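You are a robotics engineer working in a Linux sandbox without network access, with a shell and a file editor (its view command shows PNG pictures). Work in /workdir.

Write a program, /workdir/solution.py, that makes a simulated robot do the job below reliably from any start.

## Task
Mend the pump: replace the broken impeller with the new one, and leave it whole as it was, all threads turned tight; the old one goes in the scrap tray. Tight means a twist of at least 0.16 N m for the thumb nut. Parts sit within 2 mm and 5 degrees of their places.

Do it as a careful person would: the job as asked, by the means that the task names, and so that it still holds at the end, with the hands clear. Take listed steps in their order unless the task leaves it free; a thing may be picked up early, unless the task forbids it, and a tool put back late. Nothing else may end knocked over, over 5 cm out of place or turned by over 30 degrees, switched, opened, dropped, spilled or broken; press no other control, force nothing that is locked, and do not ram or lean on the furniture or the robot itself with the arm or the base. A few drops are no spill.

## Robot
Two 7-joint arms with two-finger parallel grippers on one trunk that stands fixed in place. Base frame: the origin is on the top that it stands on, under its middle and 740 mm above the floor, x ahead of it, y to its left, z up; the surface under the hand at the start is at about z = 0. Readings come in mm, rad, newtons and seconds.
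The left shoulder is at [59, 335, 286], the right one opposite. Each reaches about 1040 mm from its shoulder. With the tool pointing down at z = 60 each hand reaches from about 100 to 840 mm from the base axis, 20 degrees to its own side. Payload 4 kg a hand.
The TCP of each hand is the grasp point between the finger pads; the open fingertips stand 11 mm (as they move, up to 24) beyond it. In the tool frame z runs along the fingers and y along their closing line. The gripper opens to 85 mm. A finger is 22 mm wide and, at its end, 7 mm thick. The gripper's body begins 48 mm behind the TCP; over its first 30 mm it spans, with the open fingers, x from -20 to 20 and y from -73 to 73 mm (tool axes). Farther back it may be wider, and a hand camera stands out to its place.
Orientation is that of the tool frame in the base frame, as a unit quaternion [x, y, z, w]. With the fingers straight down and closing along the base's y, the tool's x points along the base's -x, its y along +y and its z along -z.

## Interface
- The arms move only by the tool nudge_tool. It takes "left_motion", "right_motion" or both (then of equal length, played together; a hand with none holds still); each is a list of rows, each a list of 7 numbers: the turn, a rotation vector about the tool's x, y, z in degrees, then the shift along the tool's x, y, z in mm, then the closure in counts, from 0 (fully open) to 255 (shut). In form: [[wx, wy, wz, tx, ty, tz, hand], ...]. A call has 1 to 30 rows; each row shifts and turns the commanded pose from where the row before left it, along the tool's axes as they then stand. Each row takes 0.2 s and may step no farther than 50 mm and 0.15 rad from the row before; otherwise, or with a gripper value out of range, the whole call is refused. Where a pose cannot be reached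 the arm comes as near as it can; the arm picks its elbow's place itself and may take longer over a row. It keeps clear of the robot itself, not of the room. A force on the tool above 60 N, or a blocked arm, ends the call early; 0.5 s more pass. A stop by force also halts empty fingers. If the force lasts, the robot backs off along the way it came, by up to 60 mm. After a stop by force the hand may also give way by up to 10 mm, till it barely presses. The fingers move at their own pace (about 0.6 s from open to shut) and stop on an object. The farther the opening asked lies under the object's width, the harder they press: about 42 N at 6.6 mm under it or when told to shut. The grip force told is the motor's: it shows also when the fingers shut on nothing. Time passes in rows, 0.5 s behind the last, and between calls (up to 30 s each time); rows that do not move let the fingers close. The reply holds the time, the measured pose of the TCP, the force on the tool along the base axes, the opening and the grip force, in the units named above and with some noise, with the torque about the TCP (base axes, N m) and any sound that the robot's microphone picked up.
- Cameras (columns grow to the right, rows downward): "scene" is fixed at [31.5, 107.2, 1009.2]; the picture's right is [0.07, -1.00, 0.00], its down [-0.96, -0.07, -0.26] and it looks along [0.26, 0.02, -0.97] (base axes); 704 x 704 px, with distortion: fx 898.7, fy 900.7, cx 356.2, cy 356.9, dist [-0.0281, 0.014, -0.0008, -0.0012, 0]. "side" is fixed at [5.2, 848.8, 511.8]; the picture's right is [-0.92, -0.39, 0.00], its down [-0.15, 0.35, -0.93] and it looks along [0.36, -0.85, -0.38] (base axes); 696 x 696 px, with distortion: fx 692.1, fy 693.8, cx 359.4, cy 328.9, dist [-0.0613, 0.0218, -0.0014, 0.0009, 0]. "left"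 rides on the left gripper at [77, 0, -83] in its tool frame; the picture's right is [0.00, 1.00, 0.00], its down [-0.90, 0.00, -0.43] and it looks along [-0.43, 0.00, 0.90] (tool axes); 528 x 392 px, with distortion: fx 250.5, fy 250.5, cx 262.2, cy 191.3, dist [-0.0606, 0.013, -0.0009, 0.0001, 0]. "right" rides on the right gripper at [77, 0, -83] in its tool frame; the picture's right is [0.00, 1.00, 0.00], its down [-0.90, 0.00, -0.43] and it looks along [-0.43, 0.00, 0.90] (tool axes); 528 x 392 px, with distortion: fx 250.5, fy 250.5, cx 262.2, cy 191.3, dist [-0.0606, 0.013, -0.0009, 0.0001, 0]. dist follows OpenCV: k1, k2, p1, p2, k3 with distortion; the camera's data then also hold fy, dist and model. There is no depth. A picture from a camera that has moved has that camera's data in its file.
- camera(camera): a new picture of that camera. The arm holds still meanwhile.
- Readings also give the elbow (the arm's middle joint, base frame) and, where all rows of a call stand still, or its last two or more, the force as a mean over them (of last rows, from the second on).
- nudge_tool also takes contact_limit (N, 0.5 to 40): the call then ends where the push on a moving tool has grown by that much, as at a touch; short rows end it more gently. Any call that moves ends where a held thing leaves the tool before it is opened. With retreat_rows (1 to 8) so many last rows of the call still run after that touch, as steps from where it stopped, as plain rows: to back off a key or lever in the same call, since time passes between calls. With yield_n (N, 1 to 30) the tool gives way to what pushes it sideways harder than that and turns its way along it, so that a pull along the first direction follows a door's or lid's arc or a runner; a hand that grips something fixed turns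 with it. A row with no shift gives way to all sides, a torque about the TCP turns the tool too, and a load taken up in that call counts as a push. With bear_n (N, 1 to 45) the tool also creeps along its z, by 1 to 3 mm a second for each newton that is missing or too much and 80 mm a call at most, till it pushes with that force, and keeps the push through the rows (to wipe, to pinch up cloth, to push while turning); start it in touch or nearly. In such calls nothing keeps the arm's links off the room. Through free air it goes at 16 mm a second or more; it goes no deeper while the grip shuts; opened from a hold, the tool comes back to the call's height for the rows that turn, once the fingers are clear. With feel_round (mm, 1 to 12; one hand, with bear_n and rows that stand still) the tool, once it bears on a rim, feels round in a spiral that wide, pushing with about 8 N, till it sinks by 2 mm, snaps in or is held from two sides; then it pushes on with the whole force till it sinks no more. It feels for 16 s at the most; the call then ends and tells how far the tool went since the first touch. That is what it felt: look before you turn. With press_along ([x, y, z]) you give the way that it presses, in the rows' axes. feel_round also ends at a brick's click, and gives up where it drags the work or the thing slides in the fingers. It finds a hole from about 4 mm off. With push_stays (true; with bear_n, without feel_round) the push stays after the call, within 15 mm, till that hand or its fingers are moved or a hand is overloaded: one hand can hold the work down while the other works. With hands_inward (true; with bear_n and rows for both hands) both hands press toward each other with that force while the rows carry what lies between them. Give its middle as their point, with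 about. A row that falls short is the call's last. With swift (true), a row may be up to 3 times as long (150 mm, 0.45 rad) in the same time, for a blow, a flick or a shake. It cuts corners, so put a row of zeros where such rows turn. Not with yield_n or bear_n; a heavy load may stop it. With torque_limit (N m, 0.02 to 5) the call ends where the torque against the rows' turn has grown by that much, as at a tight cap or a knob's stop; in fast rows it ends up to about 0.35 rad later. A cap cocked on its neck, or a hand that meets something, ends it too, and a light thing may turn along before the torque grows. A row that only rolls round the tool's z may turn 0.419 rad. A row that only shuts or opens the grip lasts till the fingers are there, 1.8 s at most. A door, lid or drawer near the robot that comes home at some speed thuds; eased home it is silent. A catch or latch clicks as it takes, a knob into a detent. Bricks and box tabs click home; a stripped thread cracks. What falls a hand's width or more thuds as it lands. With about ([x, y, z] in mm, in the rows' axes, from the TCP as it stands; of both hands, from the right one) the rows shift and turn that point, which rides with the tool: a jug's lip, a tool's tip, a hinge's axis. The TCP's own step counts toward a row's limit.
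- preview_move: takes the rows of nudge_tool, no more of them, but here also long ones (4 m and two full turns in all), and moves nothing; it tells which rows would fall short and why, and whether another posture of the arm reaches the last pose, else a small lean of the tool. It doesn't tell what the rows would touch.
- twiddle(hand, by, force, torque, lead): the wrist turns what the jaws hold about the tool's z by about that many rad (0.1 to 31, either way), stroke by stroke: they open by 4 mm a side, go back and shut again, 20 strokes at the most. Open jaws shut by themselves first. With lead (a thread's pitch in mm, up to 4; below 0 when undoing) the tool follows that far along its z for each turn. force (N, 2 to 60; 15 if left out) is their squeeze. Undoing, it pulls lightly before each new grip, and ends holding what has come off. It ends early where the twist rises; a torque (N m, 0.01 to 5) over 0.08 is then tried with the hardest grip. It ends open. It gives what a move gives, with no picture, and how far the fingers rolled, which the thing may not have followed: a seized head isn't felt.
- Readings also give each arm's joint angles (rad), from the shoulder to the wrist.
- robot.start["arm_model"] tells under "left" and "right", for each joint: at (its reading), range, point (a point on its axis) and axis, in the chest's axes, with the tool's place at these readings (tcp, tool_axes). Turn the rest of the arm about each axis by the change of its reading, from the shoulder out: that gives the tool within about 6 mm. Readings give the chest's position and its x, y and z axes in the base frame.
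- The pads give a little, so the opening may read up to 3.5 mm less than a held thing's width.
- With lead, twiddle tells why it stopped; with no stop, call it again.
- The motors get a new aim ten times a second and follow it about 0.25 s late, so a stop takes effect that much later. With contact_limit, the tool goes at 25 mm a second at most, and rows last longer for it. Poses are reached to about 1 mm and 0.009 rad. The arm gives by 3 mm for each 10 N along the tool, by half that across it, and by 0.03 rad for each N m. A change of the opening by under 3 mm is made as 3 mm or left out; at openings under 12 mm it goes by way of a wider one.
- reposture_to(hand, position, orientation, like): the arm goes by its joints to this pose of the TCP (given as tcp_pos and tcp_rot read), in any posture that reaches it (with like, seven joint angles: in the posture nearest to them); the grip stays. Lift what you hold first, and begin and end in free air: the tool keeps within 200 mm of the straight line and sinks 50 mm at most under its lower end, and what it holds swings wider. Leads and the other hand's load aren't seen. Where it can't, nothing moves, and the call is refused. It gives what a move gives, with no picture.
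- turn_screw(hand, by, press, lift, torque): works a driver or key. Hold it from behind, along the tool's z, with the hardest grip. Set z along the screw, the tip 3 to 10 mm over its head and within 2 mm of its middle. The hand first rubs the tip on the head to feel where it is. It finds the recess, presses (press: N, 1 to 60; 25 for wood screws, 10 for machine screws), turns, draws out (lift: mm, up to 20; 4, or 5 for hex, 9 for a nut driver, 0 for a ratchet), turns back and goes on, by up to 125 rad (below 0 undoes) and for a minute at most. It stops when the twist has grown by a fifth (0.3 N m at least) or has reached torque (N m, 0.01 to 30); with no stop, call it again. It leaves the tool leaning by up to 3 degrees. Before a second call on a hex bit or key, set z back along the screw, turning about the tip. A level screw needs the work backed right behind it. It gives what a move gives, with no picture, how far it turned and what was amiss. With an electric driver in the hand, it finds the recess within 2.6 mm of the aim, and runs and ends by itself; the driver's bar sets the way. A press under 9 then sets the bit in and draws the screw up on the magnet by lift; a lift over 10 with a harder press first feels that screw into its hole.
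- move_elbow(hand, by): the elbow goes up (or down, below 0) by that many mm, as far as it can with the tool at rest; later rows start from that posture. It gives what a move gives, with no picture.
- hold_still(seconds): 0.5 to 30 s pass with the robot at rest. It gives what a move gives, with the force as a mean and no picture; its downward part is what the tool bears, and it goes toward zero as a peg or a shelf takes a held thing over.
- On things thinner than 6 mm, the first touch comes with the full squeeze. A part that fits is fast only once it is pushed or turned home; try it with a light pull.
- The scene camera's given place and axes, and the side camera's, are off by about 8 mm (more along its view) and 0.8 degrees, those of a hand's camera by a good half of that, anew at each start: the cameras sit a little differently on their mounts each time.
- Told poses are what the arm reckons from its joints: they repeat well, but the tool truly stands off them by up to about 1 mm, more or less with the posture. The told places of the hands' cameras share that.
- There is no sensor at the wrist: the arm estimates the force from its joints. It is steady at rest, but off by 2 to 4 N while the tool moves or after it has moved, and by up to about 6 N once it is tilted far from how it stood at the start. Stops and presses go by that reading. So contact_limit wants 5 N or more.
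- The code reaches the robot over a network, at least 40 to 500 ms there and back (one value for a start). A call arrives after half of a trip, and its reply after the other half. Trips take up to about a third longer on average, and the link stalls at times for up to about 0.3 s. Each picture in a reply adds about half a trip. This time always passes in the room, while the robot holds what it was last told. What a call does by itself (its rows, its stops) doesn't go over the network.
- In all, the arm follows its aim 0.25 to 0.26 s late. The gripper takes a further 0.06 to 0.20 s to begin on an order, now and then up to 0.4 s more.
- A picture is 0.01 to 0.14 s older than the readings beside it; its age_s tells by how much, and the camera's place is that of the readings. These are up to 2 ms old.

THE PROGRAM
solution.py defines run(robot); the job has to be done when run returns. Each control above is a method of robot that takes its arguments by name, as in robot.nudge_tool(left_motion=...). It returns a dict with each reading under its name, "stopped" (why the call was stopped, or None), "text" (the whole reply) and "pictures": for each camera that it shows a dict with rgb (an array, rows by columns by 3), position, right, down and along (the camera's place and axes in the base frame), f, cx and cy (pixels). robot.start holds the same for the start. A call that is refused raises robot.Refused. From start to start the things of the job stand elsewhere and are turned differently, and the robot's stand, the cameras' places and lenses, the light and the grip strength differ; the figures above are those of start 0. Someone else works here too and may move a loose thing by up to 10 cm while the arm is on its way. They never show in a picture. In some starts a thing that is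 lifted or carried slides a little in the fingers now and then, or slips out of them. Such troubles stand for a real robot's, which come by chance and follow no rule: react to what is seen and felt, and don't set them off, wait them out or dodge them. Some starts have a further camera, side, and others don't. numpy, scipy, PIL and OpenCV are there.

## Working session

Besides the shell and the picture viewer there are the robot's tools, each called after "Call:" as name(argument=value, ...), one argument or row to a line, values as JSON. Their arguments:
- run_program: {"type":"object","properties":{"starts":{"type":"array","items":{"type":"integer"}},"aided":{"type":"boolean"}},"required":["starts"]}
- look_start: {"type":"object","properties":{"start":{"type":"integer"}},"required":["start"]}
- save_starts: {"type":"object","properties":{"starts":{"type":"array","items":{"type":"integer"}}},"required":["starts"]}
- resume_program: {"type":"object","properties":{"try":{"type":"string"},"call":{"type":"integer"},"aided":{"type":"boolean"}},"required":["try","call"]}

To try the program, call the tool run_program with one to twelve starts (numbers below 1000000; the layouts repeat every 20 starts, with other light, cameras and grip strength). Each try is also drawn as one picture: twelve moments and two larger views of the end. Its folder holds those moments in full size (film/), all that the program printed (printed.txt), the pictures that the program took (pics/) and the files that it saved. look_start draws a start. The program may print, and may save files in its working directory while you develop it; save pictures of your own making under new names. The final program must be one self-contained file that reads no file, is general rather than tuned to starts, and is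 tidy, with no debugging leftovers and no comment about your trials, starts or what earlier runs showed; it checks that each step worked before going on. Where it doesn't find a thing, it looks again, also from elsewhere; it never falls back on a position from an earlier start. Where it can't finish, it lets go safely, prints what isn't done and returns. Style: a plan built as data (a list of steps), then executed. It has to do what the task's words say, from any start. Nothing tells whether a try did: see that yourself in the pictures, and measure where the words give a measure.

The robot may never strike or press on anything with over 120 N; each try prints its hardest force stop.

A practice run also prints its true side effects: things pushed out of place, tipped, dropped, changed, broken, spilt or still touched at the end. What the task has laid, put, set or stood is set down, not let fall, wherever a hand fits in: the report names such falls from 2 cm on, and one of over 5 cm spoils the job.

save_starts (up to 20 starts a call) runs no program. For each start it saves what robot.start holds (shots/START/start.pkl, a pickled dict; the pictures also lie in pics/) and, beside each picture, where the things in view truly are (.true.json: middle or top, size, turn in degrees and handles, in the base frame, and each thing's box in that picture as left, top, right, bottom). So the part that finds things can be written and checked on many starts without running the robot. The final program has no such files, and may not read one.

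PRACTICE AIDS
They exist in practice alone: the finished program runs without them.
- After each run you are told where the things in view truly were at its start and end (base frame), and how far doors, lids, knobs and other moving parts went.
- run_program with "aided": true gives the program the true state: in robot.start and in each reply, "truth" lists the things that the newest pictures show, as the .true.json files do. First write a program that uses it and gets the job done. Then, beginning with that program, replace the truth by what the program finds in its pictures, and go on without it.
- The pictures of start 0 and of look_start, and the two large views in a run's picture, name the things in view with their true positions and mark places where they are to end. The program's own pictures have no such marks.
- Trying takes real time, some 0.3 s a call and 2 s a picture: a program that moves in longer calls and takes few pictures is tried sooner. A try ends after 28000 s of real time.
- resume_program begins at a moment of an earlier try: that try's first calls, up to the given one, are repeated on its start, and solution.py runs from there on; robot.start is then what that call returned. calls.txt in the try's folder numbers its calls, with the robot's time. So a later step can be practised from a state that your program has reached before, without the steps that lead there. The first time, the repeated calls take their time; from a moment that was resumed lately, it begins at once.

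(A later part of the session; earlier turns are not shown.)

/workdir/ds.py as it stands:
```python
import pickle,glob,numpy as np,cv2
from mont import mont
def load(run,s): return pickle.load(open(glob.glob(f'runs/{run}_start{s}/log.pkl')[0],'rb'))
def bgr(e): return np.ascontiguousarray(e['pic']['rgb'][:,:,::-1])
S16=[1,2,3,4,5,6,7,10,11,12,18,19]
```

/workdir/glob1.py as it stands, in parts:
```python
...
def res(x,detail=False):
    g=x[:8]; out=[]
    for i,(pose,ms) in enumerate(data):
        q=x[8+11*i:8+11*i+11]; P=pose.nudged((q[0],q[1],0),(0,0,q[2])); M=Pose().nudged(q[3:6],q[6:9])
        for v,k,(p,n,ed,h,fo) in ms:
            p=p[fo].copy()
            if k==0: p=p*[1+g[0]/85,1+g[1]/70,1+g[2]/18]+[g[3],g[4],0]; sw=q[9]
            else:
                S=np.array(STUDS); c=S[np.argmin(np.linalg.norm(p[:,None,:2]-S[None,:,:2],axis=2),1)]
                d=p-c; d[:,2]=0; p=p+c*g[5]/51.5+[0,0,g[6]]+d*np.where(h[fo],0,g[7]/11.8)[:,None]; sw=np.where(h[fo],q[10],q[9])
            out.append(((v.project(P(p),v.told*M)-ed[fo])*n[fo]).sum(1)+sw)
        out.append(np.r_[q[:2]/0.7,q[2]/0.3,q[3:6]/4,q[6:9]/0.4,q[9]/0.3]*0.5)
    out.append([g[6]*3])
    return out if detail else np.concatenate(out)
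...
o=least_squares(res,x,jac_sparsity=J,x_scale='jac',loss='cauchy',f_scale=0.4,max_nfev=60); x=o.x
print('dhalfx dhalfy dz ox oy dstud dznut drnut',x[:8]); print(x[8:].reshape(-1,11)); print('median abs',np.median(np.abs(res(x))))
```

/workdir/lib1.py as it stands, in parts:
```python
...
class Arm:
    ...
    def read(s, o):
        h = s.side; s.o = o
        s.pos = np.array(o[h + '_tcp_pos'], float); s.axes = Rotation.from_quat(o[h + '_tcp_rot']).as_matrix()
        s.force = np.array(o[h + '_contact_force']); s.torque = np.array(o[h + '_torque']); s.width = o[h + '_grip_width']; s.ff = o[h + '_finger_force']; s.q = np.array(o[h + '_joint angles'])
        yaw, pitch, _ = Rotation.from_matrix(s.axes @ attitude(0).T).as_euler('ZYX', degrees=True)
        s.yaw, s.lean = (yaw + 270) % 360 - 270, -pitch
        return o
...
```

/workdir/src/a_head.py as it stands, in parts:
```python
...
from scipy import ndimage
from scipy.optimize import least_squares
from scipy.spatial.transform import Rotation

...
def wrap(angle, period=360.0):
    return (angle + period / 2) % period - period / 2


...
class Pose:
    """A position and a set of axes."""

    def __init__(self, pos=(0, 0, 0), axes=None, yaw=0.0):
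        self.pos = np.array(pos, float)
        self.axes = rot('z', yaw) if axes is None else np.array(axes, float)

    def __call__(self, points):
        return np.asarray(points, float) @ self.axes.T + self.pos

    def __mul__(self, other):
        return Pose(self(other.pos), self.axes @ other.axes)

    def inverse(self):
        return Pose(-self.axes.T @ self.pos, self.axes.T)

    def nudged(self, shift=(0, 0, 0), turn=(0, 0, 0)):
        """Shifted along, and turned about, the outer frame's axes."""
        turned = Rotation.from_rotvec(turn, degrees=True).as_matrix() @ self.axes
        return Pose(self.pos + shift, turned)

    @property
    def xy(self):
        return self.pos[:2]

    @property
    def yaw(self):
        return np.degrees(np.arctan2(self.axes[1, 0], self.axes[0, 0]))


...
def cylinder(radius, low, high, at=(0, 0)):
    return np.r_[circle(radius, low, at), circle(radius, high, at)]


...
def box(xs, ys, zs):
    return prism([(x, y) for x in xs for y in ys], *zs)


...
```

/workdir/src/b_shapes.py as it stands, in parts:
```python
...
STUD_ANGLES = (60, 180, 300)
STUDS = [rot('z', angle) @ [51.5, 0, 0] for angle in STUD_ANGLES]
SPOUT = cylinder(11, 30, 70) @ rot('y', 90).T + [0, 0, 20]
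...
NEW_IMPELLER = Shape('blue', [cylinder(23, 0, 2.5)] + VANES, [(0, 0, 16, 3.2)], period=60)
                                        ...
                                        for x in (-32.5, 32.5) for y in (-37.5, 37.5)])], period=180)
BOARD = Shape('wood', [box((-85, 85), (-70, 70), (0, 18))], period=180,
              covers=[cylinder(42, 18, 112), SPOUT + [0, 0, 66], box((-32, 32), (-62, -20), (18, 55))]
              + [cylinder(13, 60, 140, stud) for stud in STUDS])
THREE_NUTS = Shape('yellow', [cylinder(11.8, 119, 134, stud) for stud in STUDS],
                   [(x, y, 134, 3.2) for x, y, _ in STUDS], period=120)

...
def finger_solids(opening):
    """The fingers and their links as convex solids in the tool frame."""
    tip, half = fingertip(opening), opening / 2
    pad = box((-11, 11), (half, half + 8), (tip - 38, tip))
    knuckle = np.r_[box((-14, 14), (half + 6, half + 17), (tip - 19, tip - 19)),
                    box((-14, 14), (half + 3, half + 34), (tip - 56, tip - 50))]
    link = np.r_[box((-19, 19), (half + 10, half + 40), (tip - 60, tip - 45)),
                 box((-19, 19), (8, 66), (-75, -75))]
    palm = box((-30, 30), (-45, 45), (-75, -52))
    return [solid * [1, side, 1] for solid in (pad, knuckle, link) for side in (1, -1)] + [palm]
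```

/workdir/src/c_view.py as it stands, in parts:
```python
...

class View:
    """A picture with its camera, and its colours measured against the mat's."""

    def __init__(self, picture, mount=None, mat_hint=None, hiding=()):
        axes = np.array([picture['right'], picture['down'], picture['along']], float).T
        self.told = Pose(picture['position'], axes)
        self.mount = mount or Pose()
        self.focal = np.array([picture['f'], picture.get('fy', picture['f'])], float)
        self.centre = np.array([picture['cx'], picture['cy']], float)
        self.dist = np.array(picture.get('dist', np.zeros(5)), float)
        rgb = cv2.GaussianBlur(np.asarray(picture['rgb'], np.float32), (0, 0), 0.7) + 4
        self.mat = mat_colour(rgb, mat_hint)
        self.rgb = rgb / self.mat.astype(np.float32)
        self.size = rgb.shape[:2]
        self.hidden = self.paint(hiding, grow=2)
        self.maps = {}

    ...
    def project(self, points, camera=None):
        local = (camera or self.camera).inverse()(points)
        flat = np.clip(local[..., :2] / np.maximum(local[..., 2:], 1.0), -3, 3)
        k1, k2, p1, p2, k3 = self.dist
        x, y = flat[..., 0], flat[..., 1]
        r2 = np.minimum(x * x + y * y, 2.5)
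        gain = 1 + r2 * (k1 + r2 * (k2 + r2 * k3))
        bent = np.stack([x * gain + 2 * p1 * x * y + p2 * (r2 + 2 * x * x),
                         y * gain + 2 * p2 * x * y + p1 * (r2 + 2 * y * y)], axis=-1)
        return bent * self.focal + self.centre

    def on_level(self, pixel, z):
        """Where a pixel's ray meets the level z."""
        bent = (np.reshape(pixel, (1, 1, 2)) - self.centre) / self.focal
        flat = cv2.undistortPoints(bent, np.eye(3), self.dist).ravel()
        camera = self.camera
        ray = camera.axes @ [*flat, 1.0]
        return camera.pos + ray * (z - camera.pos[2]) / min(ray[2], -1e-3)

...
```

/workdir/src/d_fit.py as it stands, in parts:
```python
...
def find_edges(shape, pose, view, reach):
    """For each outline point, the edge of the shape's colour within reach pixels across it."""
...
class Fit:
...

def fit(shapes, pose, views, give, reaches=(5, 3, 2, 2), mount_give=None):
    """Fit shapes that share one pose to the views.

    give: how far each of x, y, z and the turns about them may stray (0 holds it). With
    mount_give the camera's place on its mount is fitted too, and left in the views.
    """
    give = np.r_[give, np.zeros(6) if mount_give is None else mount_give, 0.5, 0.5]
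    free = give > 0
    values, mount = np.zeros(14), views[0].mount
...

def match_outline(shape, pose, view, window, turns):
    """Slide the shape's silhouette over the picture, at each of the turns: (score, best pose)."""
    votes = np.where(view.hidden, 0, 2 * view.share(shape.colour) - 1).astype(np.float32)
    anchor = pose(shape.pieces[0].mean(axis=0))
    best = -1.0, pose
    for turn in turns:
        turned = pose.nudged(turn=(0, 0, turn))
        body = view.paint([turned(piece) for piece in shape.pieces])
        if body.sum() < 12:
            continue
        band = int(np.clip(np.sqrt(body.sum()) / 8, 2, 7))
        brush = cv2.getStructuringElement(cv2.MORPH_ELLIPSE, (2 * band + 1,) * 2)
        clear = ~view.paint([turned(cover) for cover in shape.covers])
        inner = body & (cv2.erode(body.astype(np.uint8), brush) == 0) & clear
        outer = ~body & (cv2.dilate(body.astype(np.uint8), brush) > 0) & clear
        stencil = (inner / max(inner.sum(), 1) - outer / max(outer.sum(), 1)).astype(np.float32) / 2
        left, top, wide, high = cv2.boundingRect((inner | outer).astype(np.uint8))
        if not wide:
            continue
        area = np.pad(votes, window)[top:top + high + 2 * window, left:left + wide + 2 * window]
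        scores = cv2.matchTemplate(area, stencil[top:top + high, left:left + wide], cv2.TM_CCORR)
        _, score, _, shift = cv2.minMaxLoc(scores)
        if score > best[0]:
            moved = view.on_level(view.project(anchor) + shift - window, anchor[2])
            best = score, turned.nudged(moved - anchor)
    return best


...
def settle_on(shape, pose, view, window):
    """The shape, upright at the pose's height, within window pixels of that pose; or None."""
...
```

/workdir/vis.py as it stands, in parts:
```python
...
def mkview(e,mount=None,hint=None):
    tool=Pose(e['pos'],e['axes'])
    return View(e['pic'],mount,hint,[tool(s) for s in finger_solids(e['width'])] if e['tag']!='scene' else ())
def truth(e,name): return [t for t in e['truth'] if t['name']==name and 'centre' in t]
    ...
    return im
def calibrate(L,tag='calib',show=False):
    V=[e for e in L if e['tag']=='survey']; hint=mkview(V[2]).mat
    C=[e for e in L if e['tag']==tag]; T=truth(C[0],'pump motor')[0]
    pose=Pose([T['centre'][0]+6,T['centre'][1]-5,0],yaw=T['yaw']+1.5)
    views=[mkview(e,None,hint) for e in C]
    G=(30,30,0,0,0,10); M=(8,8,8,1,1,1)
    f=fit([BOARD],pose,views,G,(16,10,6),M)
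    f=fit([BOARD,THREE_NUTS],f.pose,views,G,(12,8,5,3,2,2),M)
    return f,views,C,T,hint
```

```bash
cd /workdir; python - <<'E'
import json,glob,numpy as np
R=[];A=[];H=[];G=[]
for s in list(range(20))+list(range(21,41)):
    for f in glob.glob(f'shots/{s}/pics/*.true.json'):
        T=[t for t in json.load(open(f))['things'] if 'centre' in t]; N=[t for t in T if t['name']=='thumb nut']; P=[t for t in T if t['name']=='pump motor']
        if len(N)==3 and P:
            p=np.array(P[0]['centre'][:2]); 
            for n in N:
                d=np.array(n['centre'][:2])-p; R.append(np.hypot(*d)); A.append((np.degrees(np.arctan2(d[1],d[0]))-P[0]['yaw'])%120)
            break
print(len(R),np.mean(R),np.std(R),np.mean(A))
E
sed -i 's/8+11\*/8+12*/g; s/+11\]/+12]/; s/19+11\*i/20+12*i/; s/reshape(-1,11)/reshape(-1,12)/' glob1.py
sed -i 's/out.append(((v.project(P(p),v.told\*M)-ed\[fo\])/out.append((((v.project(P(p),v.told*M)-v.centre)*(1+q[11]\/100)+v.centre-ed[fo])/' glob1.py; python glob1.py
```

```text
120 51.00844166742727 0.43460172649136003 59.92554493988904
dhalfx dhalfy dz ox oy dstud dznut drnut [-0.69 -0.47  4.88  0.17 -0.23 -0.73 -0.58 -0.18]
[[-0.56 -0.34 -0.01 -1.21  3.74  4.69 -0.63  0.26 -0.49 -0.11  0.08  0.26]
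 [-0.09 -1.03  0.42  1.86  5.65  1.75 -0.03  0.18  0.05  0.07  0.51 -0.05]
 [ 0.19  0.11 -0.15  1.93  3.44  1.27 -0.56 -0.33 -0.01  0.07  0.3  -0.15]
 [ 0.09 -0.12 -0.54  4.35 -2.08 -2.13 -0.23  0.14 -0.07 -0.12  0.35  0.95]
 [-0.5  -1.04 -0.53 -1.26 -2.55 16.05  0.27  0.08  0.1  -0.14  0.21  0.79]
 [-0.4  -0.09  0.25 -6.45 -0.08 -0.51  0.21 -0.07  0.16 -0.1   0.14  0.32]
 [ 0.74 -0.32  0.96  3.85 -5.48  9.65  0.49 -0.38 -0.17 -0.13  0.23  0.6 ]
 [-0.26  0.04 -0.21  5.08  2.33 -2.85 -0.29  0.46  0.54 -0.09  0.06  0.05]
 [-0.18 -0.4  -0.15  2.25 -2.02 -0.   -0.31  0.1   0.63 -0.12  0.36  0.96]
 [-0.78 -0.09  0.72 -4.4   2.07  6.34  0.    0.2  -0.04 -0.05  0.4   0.47]
 [ 0.06 -0.05 -0.03  2.62  2.   -1.97 -1.03  0.17  0.65 -0.21  0.34  0.26]
 [-0.05 -0.04 -0.04  1.62 -0.32  0.21  0.13 -0.06 -0.26 -0.17  0.2   0.33]]
median abs 0.15769184375667183
```

```bash
cd /workdir; python - <<'E'
import re
p='src/b_shapes.py'; s=open(p).read()
s=s.replace("[51.5, 0, 0]","[51, 0, 0]").replace("box((-85, 85), (-70, 70), (0, 18))","box((-84.7, 84.7), (-69.8, 69.8), (4, 22))").replace("cylinder(11.8, 119, 134, stud)","cylinder(11.7, 121, 133.5, stud)").replace("(x, y, 134, 3.2)","(x, y, 133.5, 3.0)")
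s=s.replace("palm = box((-30, 30), (-45, 45), (-75, -52))","palm = box((-22, 22), (-45, 45), (-75, -55))")
open(p,'w').write(s)
p='src/c_view.py'; s=open(p).read()
s=s.replace("self.mount = mount or Pose()","self.lens = lens").replace("picture, mount=None, mat_hint","picture, lens, mat_hint")
s=s.replace('''    @property
    def camera(self):
        return self.told * self.mount

    def project(self, points, camera=None):
        local = (camera or self.camera).inverse()(points)
''','''    @property
    def camera(self):
        return self.told * self.lens.mount

    def project(self, points):
        local = self.camera.inverse()(points)
''')
s=s.replace("return bent * self.focal + self.centre","return bent * self.focal * self.lens.zoom + self.centre").replace("- self.centre) / self.focal","- self.centre) / (self.focal * self.lens.zoom)")
s=s.replace('''class View:
''','''class Lens:
    """How a camera differs from what is told of it: its place on its mount and its focal length."""

    def __init__(self):
        self.adjust(np.zeros(7))

    def adjust(self, errors):
        self.errors = np.array(errors)
        self.mount = Pose().nudged(errors[:3], errors[3:6])
        self.zoom = 1 + errors[6] / 100


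class View:
''')
open(p,'w').write(s)
p='src/d_fit.py'; s=open(p).read()
a=s.index("def fit(shapes"); b=s.index("def match_outline")
s=s[:a]+'''def fit(shapes, pose, views, give, reaches=(5, 3, 2, 2), lens_give=(0,) * 7):
    """Fit shapes that share one pose to the views.

    give tells how far each of x, y, z and the turns about them may stray (0 holds it).
    With lens_give, the views' lens is adjusted as well.
    """
    lens = views[0].lens
    give = np.r_[give, 0.3, 0.5, lens_give]
    free = give > 0
    values = np.r_[np.zeros(8), lens.errors]

    def apply(chosen):
        values[free] = chosen
        if free[8:].any():
            lens.adjust(values[8:])
        return pose.nudged(values[:3], values[3:6])

    def misses(chosen, matches):
        moved, result = apply(chosen), []
        for view, (points, normals, edges, on_hole, found) in matches:
            across = ((view.project(moved(points[found])) - edges[found]) * normals[found]).sum(axis=1)
            result.append(across + np.where(on_hole[found], values[7], values[6]))
        return np.concatenate(result)

    best = values[free]
    for reach in reaches:
        matches = [(view, find_edges(shape, apply(best), view, reach)) for view in views for shape in shapes]
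        total = sum(len(match[0]) for _, match in matches)
        if total < 8:
            return Fit(apply(best), 0.0, 0)
        for _ in range(4):
            miss = misses(best, matches)
            slopes = np.stack([misses(best + step, matches) - miss for step in 0.01 * np.eye(len(best))], 1) / 0.01
            weight = 1 / (1 + (miss / (0.25 * reach)) ** 2)
            prior = 1 / give[free] ** 2
            best = best - np.linalg.solve((slopes.T * weight) @ slopes + np.diag(prior),
                                          (slopes.T * weight) @ miss + prior * best)
    count = int((np.abs(misses(best, matches)) < 1.0).sum())
    return Fit(apply(best), count / total, count)


'''+s[b:]
open(p,'w').write(s)
p='src/a_head.py'; s=open(p).read(); s=s.replace("from scipy.optimize import least_squares\n",""); open(p,'w').write(s)
p='vis.py'; s=open(p).read()
s=s.replace("View(e['pic'],mount,hint","View(e['pic'],mount or Lens(),hint")
s=s[:s.index('def calibrate')]+'''def calibrate(L,tag='calib',show=False):
    V=[e for e in L if e['tag']=='survey']; hint=mkview(V[2]).mat; lens=Lens()
    C=[e for e in L if e['tag']==tag]; T=truth(C[0],'pump motor')[0]
    pose=Pose([T['centre'][0]+6,T['centre'][1]-5,0],yaw=T['yaw']+1.5)
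    views=[mkview(e,lens,hint) for e in C]
    G=(30,30,0,0,0,10); M=(5,5,10,.5,.5,.5,.6)
    f=fit([BOARD],pose,views,G,(16,10,6),M)
    f=fit([BOARD,THREE_NUTS],f.pose,views,G,(12,8,5,3),M)
    f=fit([BOARD,THREE_NUTS],f.pose,views+[mkview(e,lens,hint) for e in V],G,(6,4,3,2,2),M)
    return f,[mkview(e,lens,hint) for e in C],C,T,hint
'''
open(p,'w').write(s)
E
python - <<'E'
from vis import *
import time
ims=[]; cal={}
for s in S16:
    L=load('016',s); t0=time.time(); f,views,C,T,hint=calibrate(L); m=views[0].lens; cal[s]=(m.errors,hint)
    print(s,f"{f.support:.2f} {f.count}",'err',f.pose.xy-T['centre'][:2],f"{f.pose.yaw-T['yaw']:.2f}",'mount',m.errors,f'{time.time()-t0:.1f}s')
    a=[fit([BOARD],f.pose,[v],(30,30,0,0,0,10)) for v in views]; b=[fit([THREE_NUTS],f.pose,[v],(30,30,0,0,0,10)) for v in views]
    print('    board',*[f"{g.pose.xy-f.pose.xy}/{g.support:.2f}" for g in a],'nuts max',max(np.abs(g.pose.xy-f.pose.xy).max() for g in b).round(2),min(g.support for g in b))
    o=[]
    for e in L:
        if e['tag'] in('over','near','held') and truth(e,'new impeller'):
            t=truth(e,'new impeller')[0]; v=mkview(e,m,hint)
            if e['tag']=='held':
                p=Pose([*t['centre'][:2],t['centre'][2]-8],yaw=t['yaw']); g=fit([NEW_IMPELLER],p,[v],(0,3,10,0,0,3))
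                o.append(f"h{(Pose(e['pos'],e['axes']).inverse()(g.pose([0,0,8])))[2]:.1f}/{g.support:.2f}")
            else:
                g=settle_on(NEW_IMPELLER,Pose([t['centre'][0]+3,t['centre'][1]-4,0]),v,15); o.append(f"{g.pose.xy-t['centre'][:2]}{wrap(g.pose.yaw-t['yaw'],60):.1f}/{g.support:.2f}")
    print('    ',*o[:9])
pickle.dump(cal,open('cal016.pkl','wb'))
E
```

```text
1 0.95 2460 err [-0.69 -0.38] -0.05 mount [-1.04  3.63  3.69 -0.67  0.21 -0.45  0.36] 0.8s
    board [ 0.13 -0.38]/0.99 [-0.18 -0.23]/0.99 [-0.01 -0.11]/1.00 [-0.47 -0.19]/0.99 nuts max 0.34 0.8778280542986425
     [-0.2  -0.49]-0.5/0.96 [-0.15 -0.5 ]-0.5/0.91 h22.5/0.91 h21.7/0.91 h22.1/0.90 h22.9/0.89 h28.0/0.87 h27.4/0.90 h25.6/0.93
2 0.92 2321 err [-0.21 -1.09] 0.24 mount [ 1.65  5.55  0.26 -0.05  0.21  0.23  0.39] 0.7s
    board [0.02 0.06]/0.99 [ 0.12 -0.14]/1.00 [-0.17 -0.31]/0.98 [-0.44 -0.23]/0.99 nuts max 0.33 0.8256880733944955
     [-0.31 -1.24]1.0/0.93 [-0.52 -0.8 ]1.0/0.92 h23.9/0.76 h24.5/0.78 h23.1/0.88 h23.5/0.86 h22.2/0.87 h24.5/0.71 h24.2/0.84
3 0.93 2411 err [0.11 0.06] -0.18 mount [ 2.1   3.41 -0.21 -0.56 -0.38  0.01  0.18] 0.8s
    board [ 0.02 -0.23]/0.99 [-0.3  -0.19]/1.00 [-0.39 -0.21]/1.00 [-0.24 -0.21]/0.96 nuts max 0.27 0.8847926267281107
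     [0.32 0.08]0.0/0.98 [0.04 0.13]0.0/0.89 h36.2/0.92 h74.0/0.96 h208.0/0.95 h207.2/0.96 h32.5/0.93
4 0.92 2278 err [-0.02 -0.16] -0.52 mount [ 4.14 -2.27 -2.3  -0.29  0.2  -0.08  0.45] 0.8s
    board [0.01 0.19]/1.00 [-0.16 -0.06]/1.00 [-0.28 -0.2 ]/0.97 [-0.13 -0.22]/0.99 nuts max 0.33 0.8935185185185185
     [ 0.18 -1.15]-0.5/0.98 [ 0.   -0.91]-0.5/0.90 h21.9/0.78 h21.8/0.88 h21.2/0.84 h21.0/0.89 h23.1/0.87 h23.0/0.87 h20.4/0.88
5 0.94 2413 err [-0.58 -1.05] -0.39 mount [-1.45 -2.64 15.51  0.25  0.14  0.    0.51] 0.8s
    board [-0.08 -0.13]/1.00 [ 0.12 -0.4 ]/0.98 [ 0.04 -0.18]/0.96 [-0.25 -0.13]/0.99 nuts max 0.26 0.8595744680851064
     [-0.54 -0.31]0.0/0.93 [-0.85  0.02]0.0/0.85 h20.3/0.82 h23.2/0.65 h19.0/0.87 h20.7/0.81 h20.6/0.79 h18.6/0.81 h20.0/0.79
6 0.94 2288 err [-0.53 -0.1 ] 0.43 mount [-6.85 -0.12 -1.37  0.19  0.03  0.02  0.28] 0.8s
    board [ 0.12 -0.11]/1.00 [-0.09 -0.02]/0.99 [-0.44 -0.24]/0.99 [-0.1  -0.14]/0.99 nuts max 0.27 0.9128440366972477
     [-0.43  0.25]0.0/0.96 [-0.46  0.37]0.0/0.92 h21.0/0.79 h22.5/0.95 h20.7/0.88 h19.6/0.91 h20.7/0.89 h19.5/0.75 h23.4/0.88
7 0.88 2230 err [ 0.59 -0.45] 0.26 mount [ 4.48 -5.64  9.22  0.42 -0.59  0.49  0.37] 0.7s
    board [ 0.13 -0.01]/0.99 [ 0.23 -0.15]/0.98 [ 0.11 -0.25]/1.00 [-0.2  -0.15]/0.95 nuts max 0.23 0.8414096916299559
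     [0.54 0.06]-0.5/0.96 [0.33 0.42]-0.5/0.88 h21.5/0.81 h22.6/0.87 h22.5/0.84 h21.9/0.87 h21.4/0.80 h21.4/0.78 h21.7/0.84
10 0.93 2384 err [-0.38  0.  ] 0.12 mount [ 5.11  2.39 -4.44 -0.27  0.48  0.22  0.42] 0.7s
    board [ 0.19 -0.25]/1.00 [-0.15 -0.2 ]/1.00 [-0.22  0.05]/1.00 [-0.12  0.28]/1.00 nuts max 0.18 0.8685446009389671
     [-0.14  0.85]-0.5/0.95 [-0.27  1.18]-0.5/0.88 h24.0/0.85 h23.9/0.86 h23.5/0.91 h24.4/0.82 h24.5/0.75 h24.4/0.84 h25.6/0.76
11 0.92 2173 err [-0.26 -0.45] -0.18 mount [ 2.28 -2.15 -0.2  -0.34  0.09  0.65  0.64] 0.7s
    board [-0.3  -0.09]/0.99 [-0.16 -0.1 ]/0.98 [-0.17 -0.47]/1.00 [-0.43  0.06]/0.98 nuts max 0.3 0.91324200913242
     [ 0.27 -0.3 ]-0.5/0.90 [-0.03  0.21]3.5/0.78 [0.36 0.07]-1.0/0.91 [ 0.14 -0.26]-1.0/0.85 h21.3/0.86 h20.9/0.65 h23.8/0.66 h20.8/0.61 h21.3/0.64
12 0.92 2398 err [-0.88 -0.15] 0.55 mount [-4.01  1.86  5.2  -0.06  0.06  0.09  0.63] 0.7s
    board [ 0.07 -0.1 ]/1.00 [-0.41 -0.19]/0.99 [-0.75 -0.21]/1.00 [-0.5  -0.13]/0.99 nuts max 0.46 0.852017937219731
     [-0.84 -0.48]1.5/0.92 [-0.86 -0.19]1.5/0.82 h22.4/0.85 h22.3/0.75 h21.5/0.91 h23.7/0.79 h22.7/0.77 h22.8/0.82 h24.9/0.63
18 0.93 2417 err [-0.02 -0.18] -0.01 mount [ 2.6   2.06 -3.38 -1.03  0.17  0.64  0.41] 0.7s
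    board [-0.11 -0.21]/1.00 [-0.09 -0.22]/0.98 [-0.2  -0.22]/0.99 [-0.28  0.04]/1.00 nuts max 0.23 0.9069767441860465
     [-0.17  0.09]0.5/0.94 [0.35 0.19]0.5/0.90 h22.2/0.85 h20.4/0.90 h22.6/0.96 h22.2/0.96 h25.8/0.79 h25.8/0.89 h27.0/0.92
19 0.92 2362 err [-0.14 -0.1 ] 0.17 mount [ 1.38 -0.24 -0.83  0.15  0.02 -0.48  0.37] 0.7s
    board [ 0.25 -0.37]/0.99 [-0.26  0.04]/1.00 [-0.11 -0.15]/1.00 [-0.19 -0.08]/0.97 nuts max 0.26 0.8755760368663594
     [0.6 0. ]0.0/0.94 [0.82 0.19]0.0/0.92 h22.9/0.91 h22.4/0.91 h23.0/0.96 h24.1/0.91 h22.2/0.90 h21.5/0.87 h22.6/0.92
```

```bash
cd /workdir; ls; wc -l src/*; cat src/a_head.py src/b_shapes.py
```

```text
cal016.pkl
col.py
ds.py
e1.py
e10.py
e11.py
e12.py
e2.py
e3.py
e4.py
e5.py
e6.py
e7.py
e8.py
e9.py
glob1.py
lay.py
lib0.py
lib1.py
mk.sh
mont.py
pics
runs
shots
solution.py
src
start0
v
vis.py
   82 src/a_head.py
   52 src/b_shapes.py
  117 src/c_view.py
  181 src/d_fit.py
  432 total
"""Mend the pump: strip it, scrap the broken impeller, fit the new one, rebuild and tighten it.

The right arm does the work. Things are found and measured by fitting their outlines to the
pictures of its hand camera. Lengths are in mm and angles in degrees unless said otherwise.
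"""
from dataclasses import dataclass, field

import cv2
import numpy as np
from scipy import ndimage
from scipy.spatial.transform import Rotation


class Trouble(Exception):
    """A step did not work."""


# ---------------------------------------------------------------- geometry

def rot(axis, degrees):
    return Rotation.from_euler(axis, degrees, degrees=True).as_matrix()


def wrap(angle, period=360.0):
    return (angle + period / 2) % period - period / 2


def ramp(value, low, high):
    return np.clip((value - low) / (high - low), 0.0, 1.0)


class Pose:
    """A position and a set of axes."""

    def __init__(self, pos=(0, 0, 0), axes=None, yaw=0.0):
        self.pos = np.array(pos, float)
        self.axes = rot('z', yaw) if axes is None else np.array(axes, float)

    def __call__(self, points):
        return np.asarray(points, float) @ self.axes.T + self.pos

    def __mul__(self, other):
        return Pose(self(other.pos), self.axes @ other.axes)

    def inverse(self):
        return Pose(-self.axes.T @ self.pos, self.axes.T)

    def nudged(self, shift=(0, 0, 0), turn=(0, 0, 0)):
        """Shifted along, and turned about, the outer frame's axes."""
        turned = Rotation.from_rotvec(turn, degrees=True).as_matrix() @ self.axes
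        return Pose(self.pos + shift, turned)

    @property
    def xy(self):
        return self.pos[:2]

    @property
    def yaw(self):
        return np.degrees(np.arctan2(self.axes[1, 0], self.axes[0, 0]))


def circle(radius, z, at=(0, 0), count=36):
    angles = np.linspace(0, 2 * np.pi, count, endpoint=False)
    return np.c_[at[0] + radius * np.cos(angles), at[1] + radius * np.sin(angles), np.full(count, z)]


def cylinder(radius, low, high, at=(0, 0)):
    return np.r_[circle(radius, low, at), circle(radius, high, at)]


def prism(corners, low, high):
    return np.array([[x, y, z] for z in (low, high) for x, y in corners], float)


def box(xs, ys, zs):
    return prism([(x, y) for x in xs for y in ys], *zs)


def around(points, angles):
    return [points @ rot('z', angle).T for angle in angles]


# ---------------------------------------------------------------- what things look like

@dataclass
class Shape:
    colour: str
    pieces: list                                 # convex solids, as their corners
    holes: list = field(default_factory=list)    # rims of dark holes, as (x, y, z, radius)
    covers: list = field(default_factory=list)   # solids that hide part of the outline
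    period: float = 0.0                          # turn after which it looks the same; 0 if round


STUD_ANGLES = (60, 180, 300)
STUDS = [rot('z', angle) @ [51, 0, 0] for angle in STUD_ANGLES]
SPOUT = cylinder(11, 30, 70) @ rot('y', 90).T + [0, 0, 20]
EAR = prism([(30, -14), (57, -8), (61, -4), (61, 4), (57, 8), (30, 14)], 0, 3)

NUT = Shape('yellow', [cylinder(11.8, 6, 21), cylinder(7, 0, 6)], [(0, 0, 21, 3.2)])
CAP = Shape('red', [cylinder(8, 0, 13)])
TRAP = Shape('green', [cylinder(29, 0, 39)], [(0, 0, 39, 13.5)])
HOUSING = Shape('white', [cylinder(37.5, 0, 43), cylinder(16.5, 43, 61), SPOUT],
                [(0, 0, 61, 13.5)], period=360)
RING = Shape('white', [cylinder(37.5, 0, 3), cylinder(20.5, 3, 15)] + around(EAR, STUD_ANGLES),
             [(0, 0, 15, 17.5)] + [(x, y, 1.5, 3.8) for x, y, _ in STUDS], period=120)
VANES = around(box((-23, 23), (-1.2, 1.2), (0, 16)), (0, 60, 120))
NEW_IMPELLER = Shape('blue', [cylinder(23, 0, 2.5)] + VANES, [(0, 0, 16, 3.2)], period=60)
OLD_IMPELLER = Shape('tan', [cylinder(23, 0, 2.5), cylinder(7, 0, 16)], [(0, 0, 16, 3.2)])
TRAY = Shape('yellow', [np.concatenate([cylinder(10, 0, 22, (x, y))
                                        for x in (-32.5, 32.5) for y in (-37.5, 37.5)])], period=180)
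BOARD = Shape('wood', [box((-84.7, 84.7), (-69.8, 69.8), (4, 22))], period=180,
              covers=[cylinder(42, 18, 112), SPOUT + [0, 0, 66], box((-32, 32), (-62, -20), (18, 55))]
              + [cylinder(13, 60, 140, stud) for stud in STUDS])
THREE_NUTS = Shape('yellow', [cylinder(11.7, 121, 133.5, stud) for stud in STUDS],
                   [(x, y, 133.5, 3.0) for x, y, _ in STUDS], period=120)


def fingertip(opening):
    """How far the fingertips stand beyond the TCP at this opening."""
    return 10.8 + 0.925 * (np.sqrt(57.15 ** 2 - (37.6 - (85 - opening) / 2) ** 2) - 43.04)


def finger_solids(opening):
    """The fingers and their links as convex solids in the tool frame."""
    tip, half = fingertip(opening), opening / 2
    pad = box((-11, 11), (half, half + 8), (tip - 38, tip))
    knuckle = np.r_[box((-14, 14), (half + 6, half + 17), (tip - 19, tip - 19)),
                    box((-14, 14), (half + 3, half + 34), (tip - 56, tip - 50))]
    link = np.r_[box((-19, 19), (half + 10, half + 40), (tip - 60, tip - 45)),
                 box((-19, 19), (8, 66), (-75, -75))]
    palm = box((-22, 22), (-45, 45), (-75, -55))
    return [solid * [1, side, 1] for solid in (pad, knuckle, link) for side in (1, -1)] + [palm]
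```

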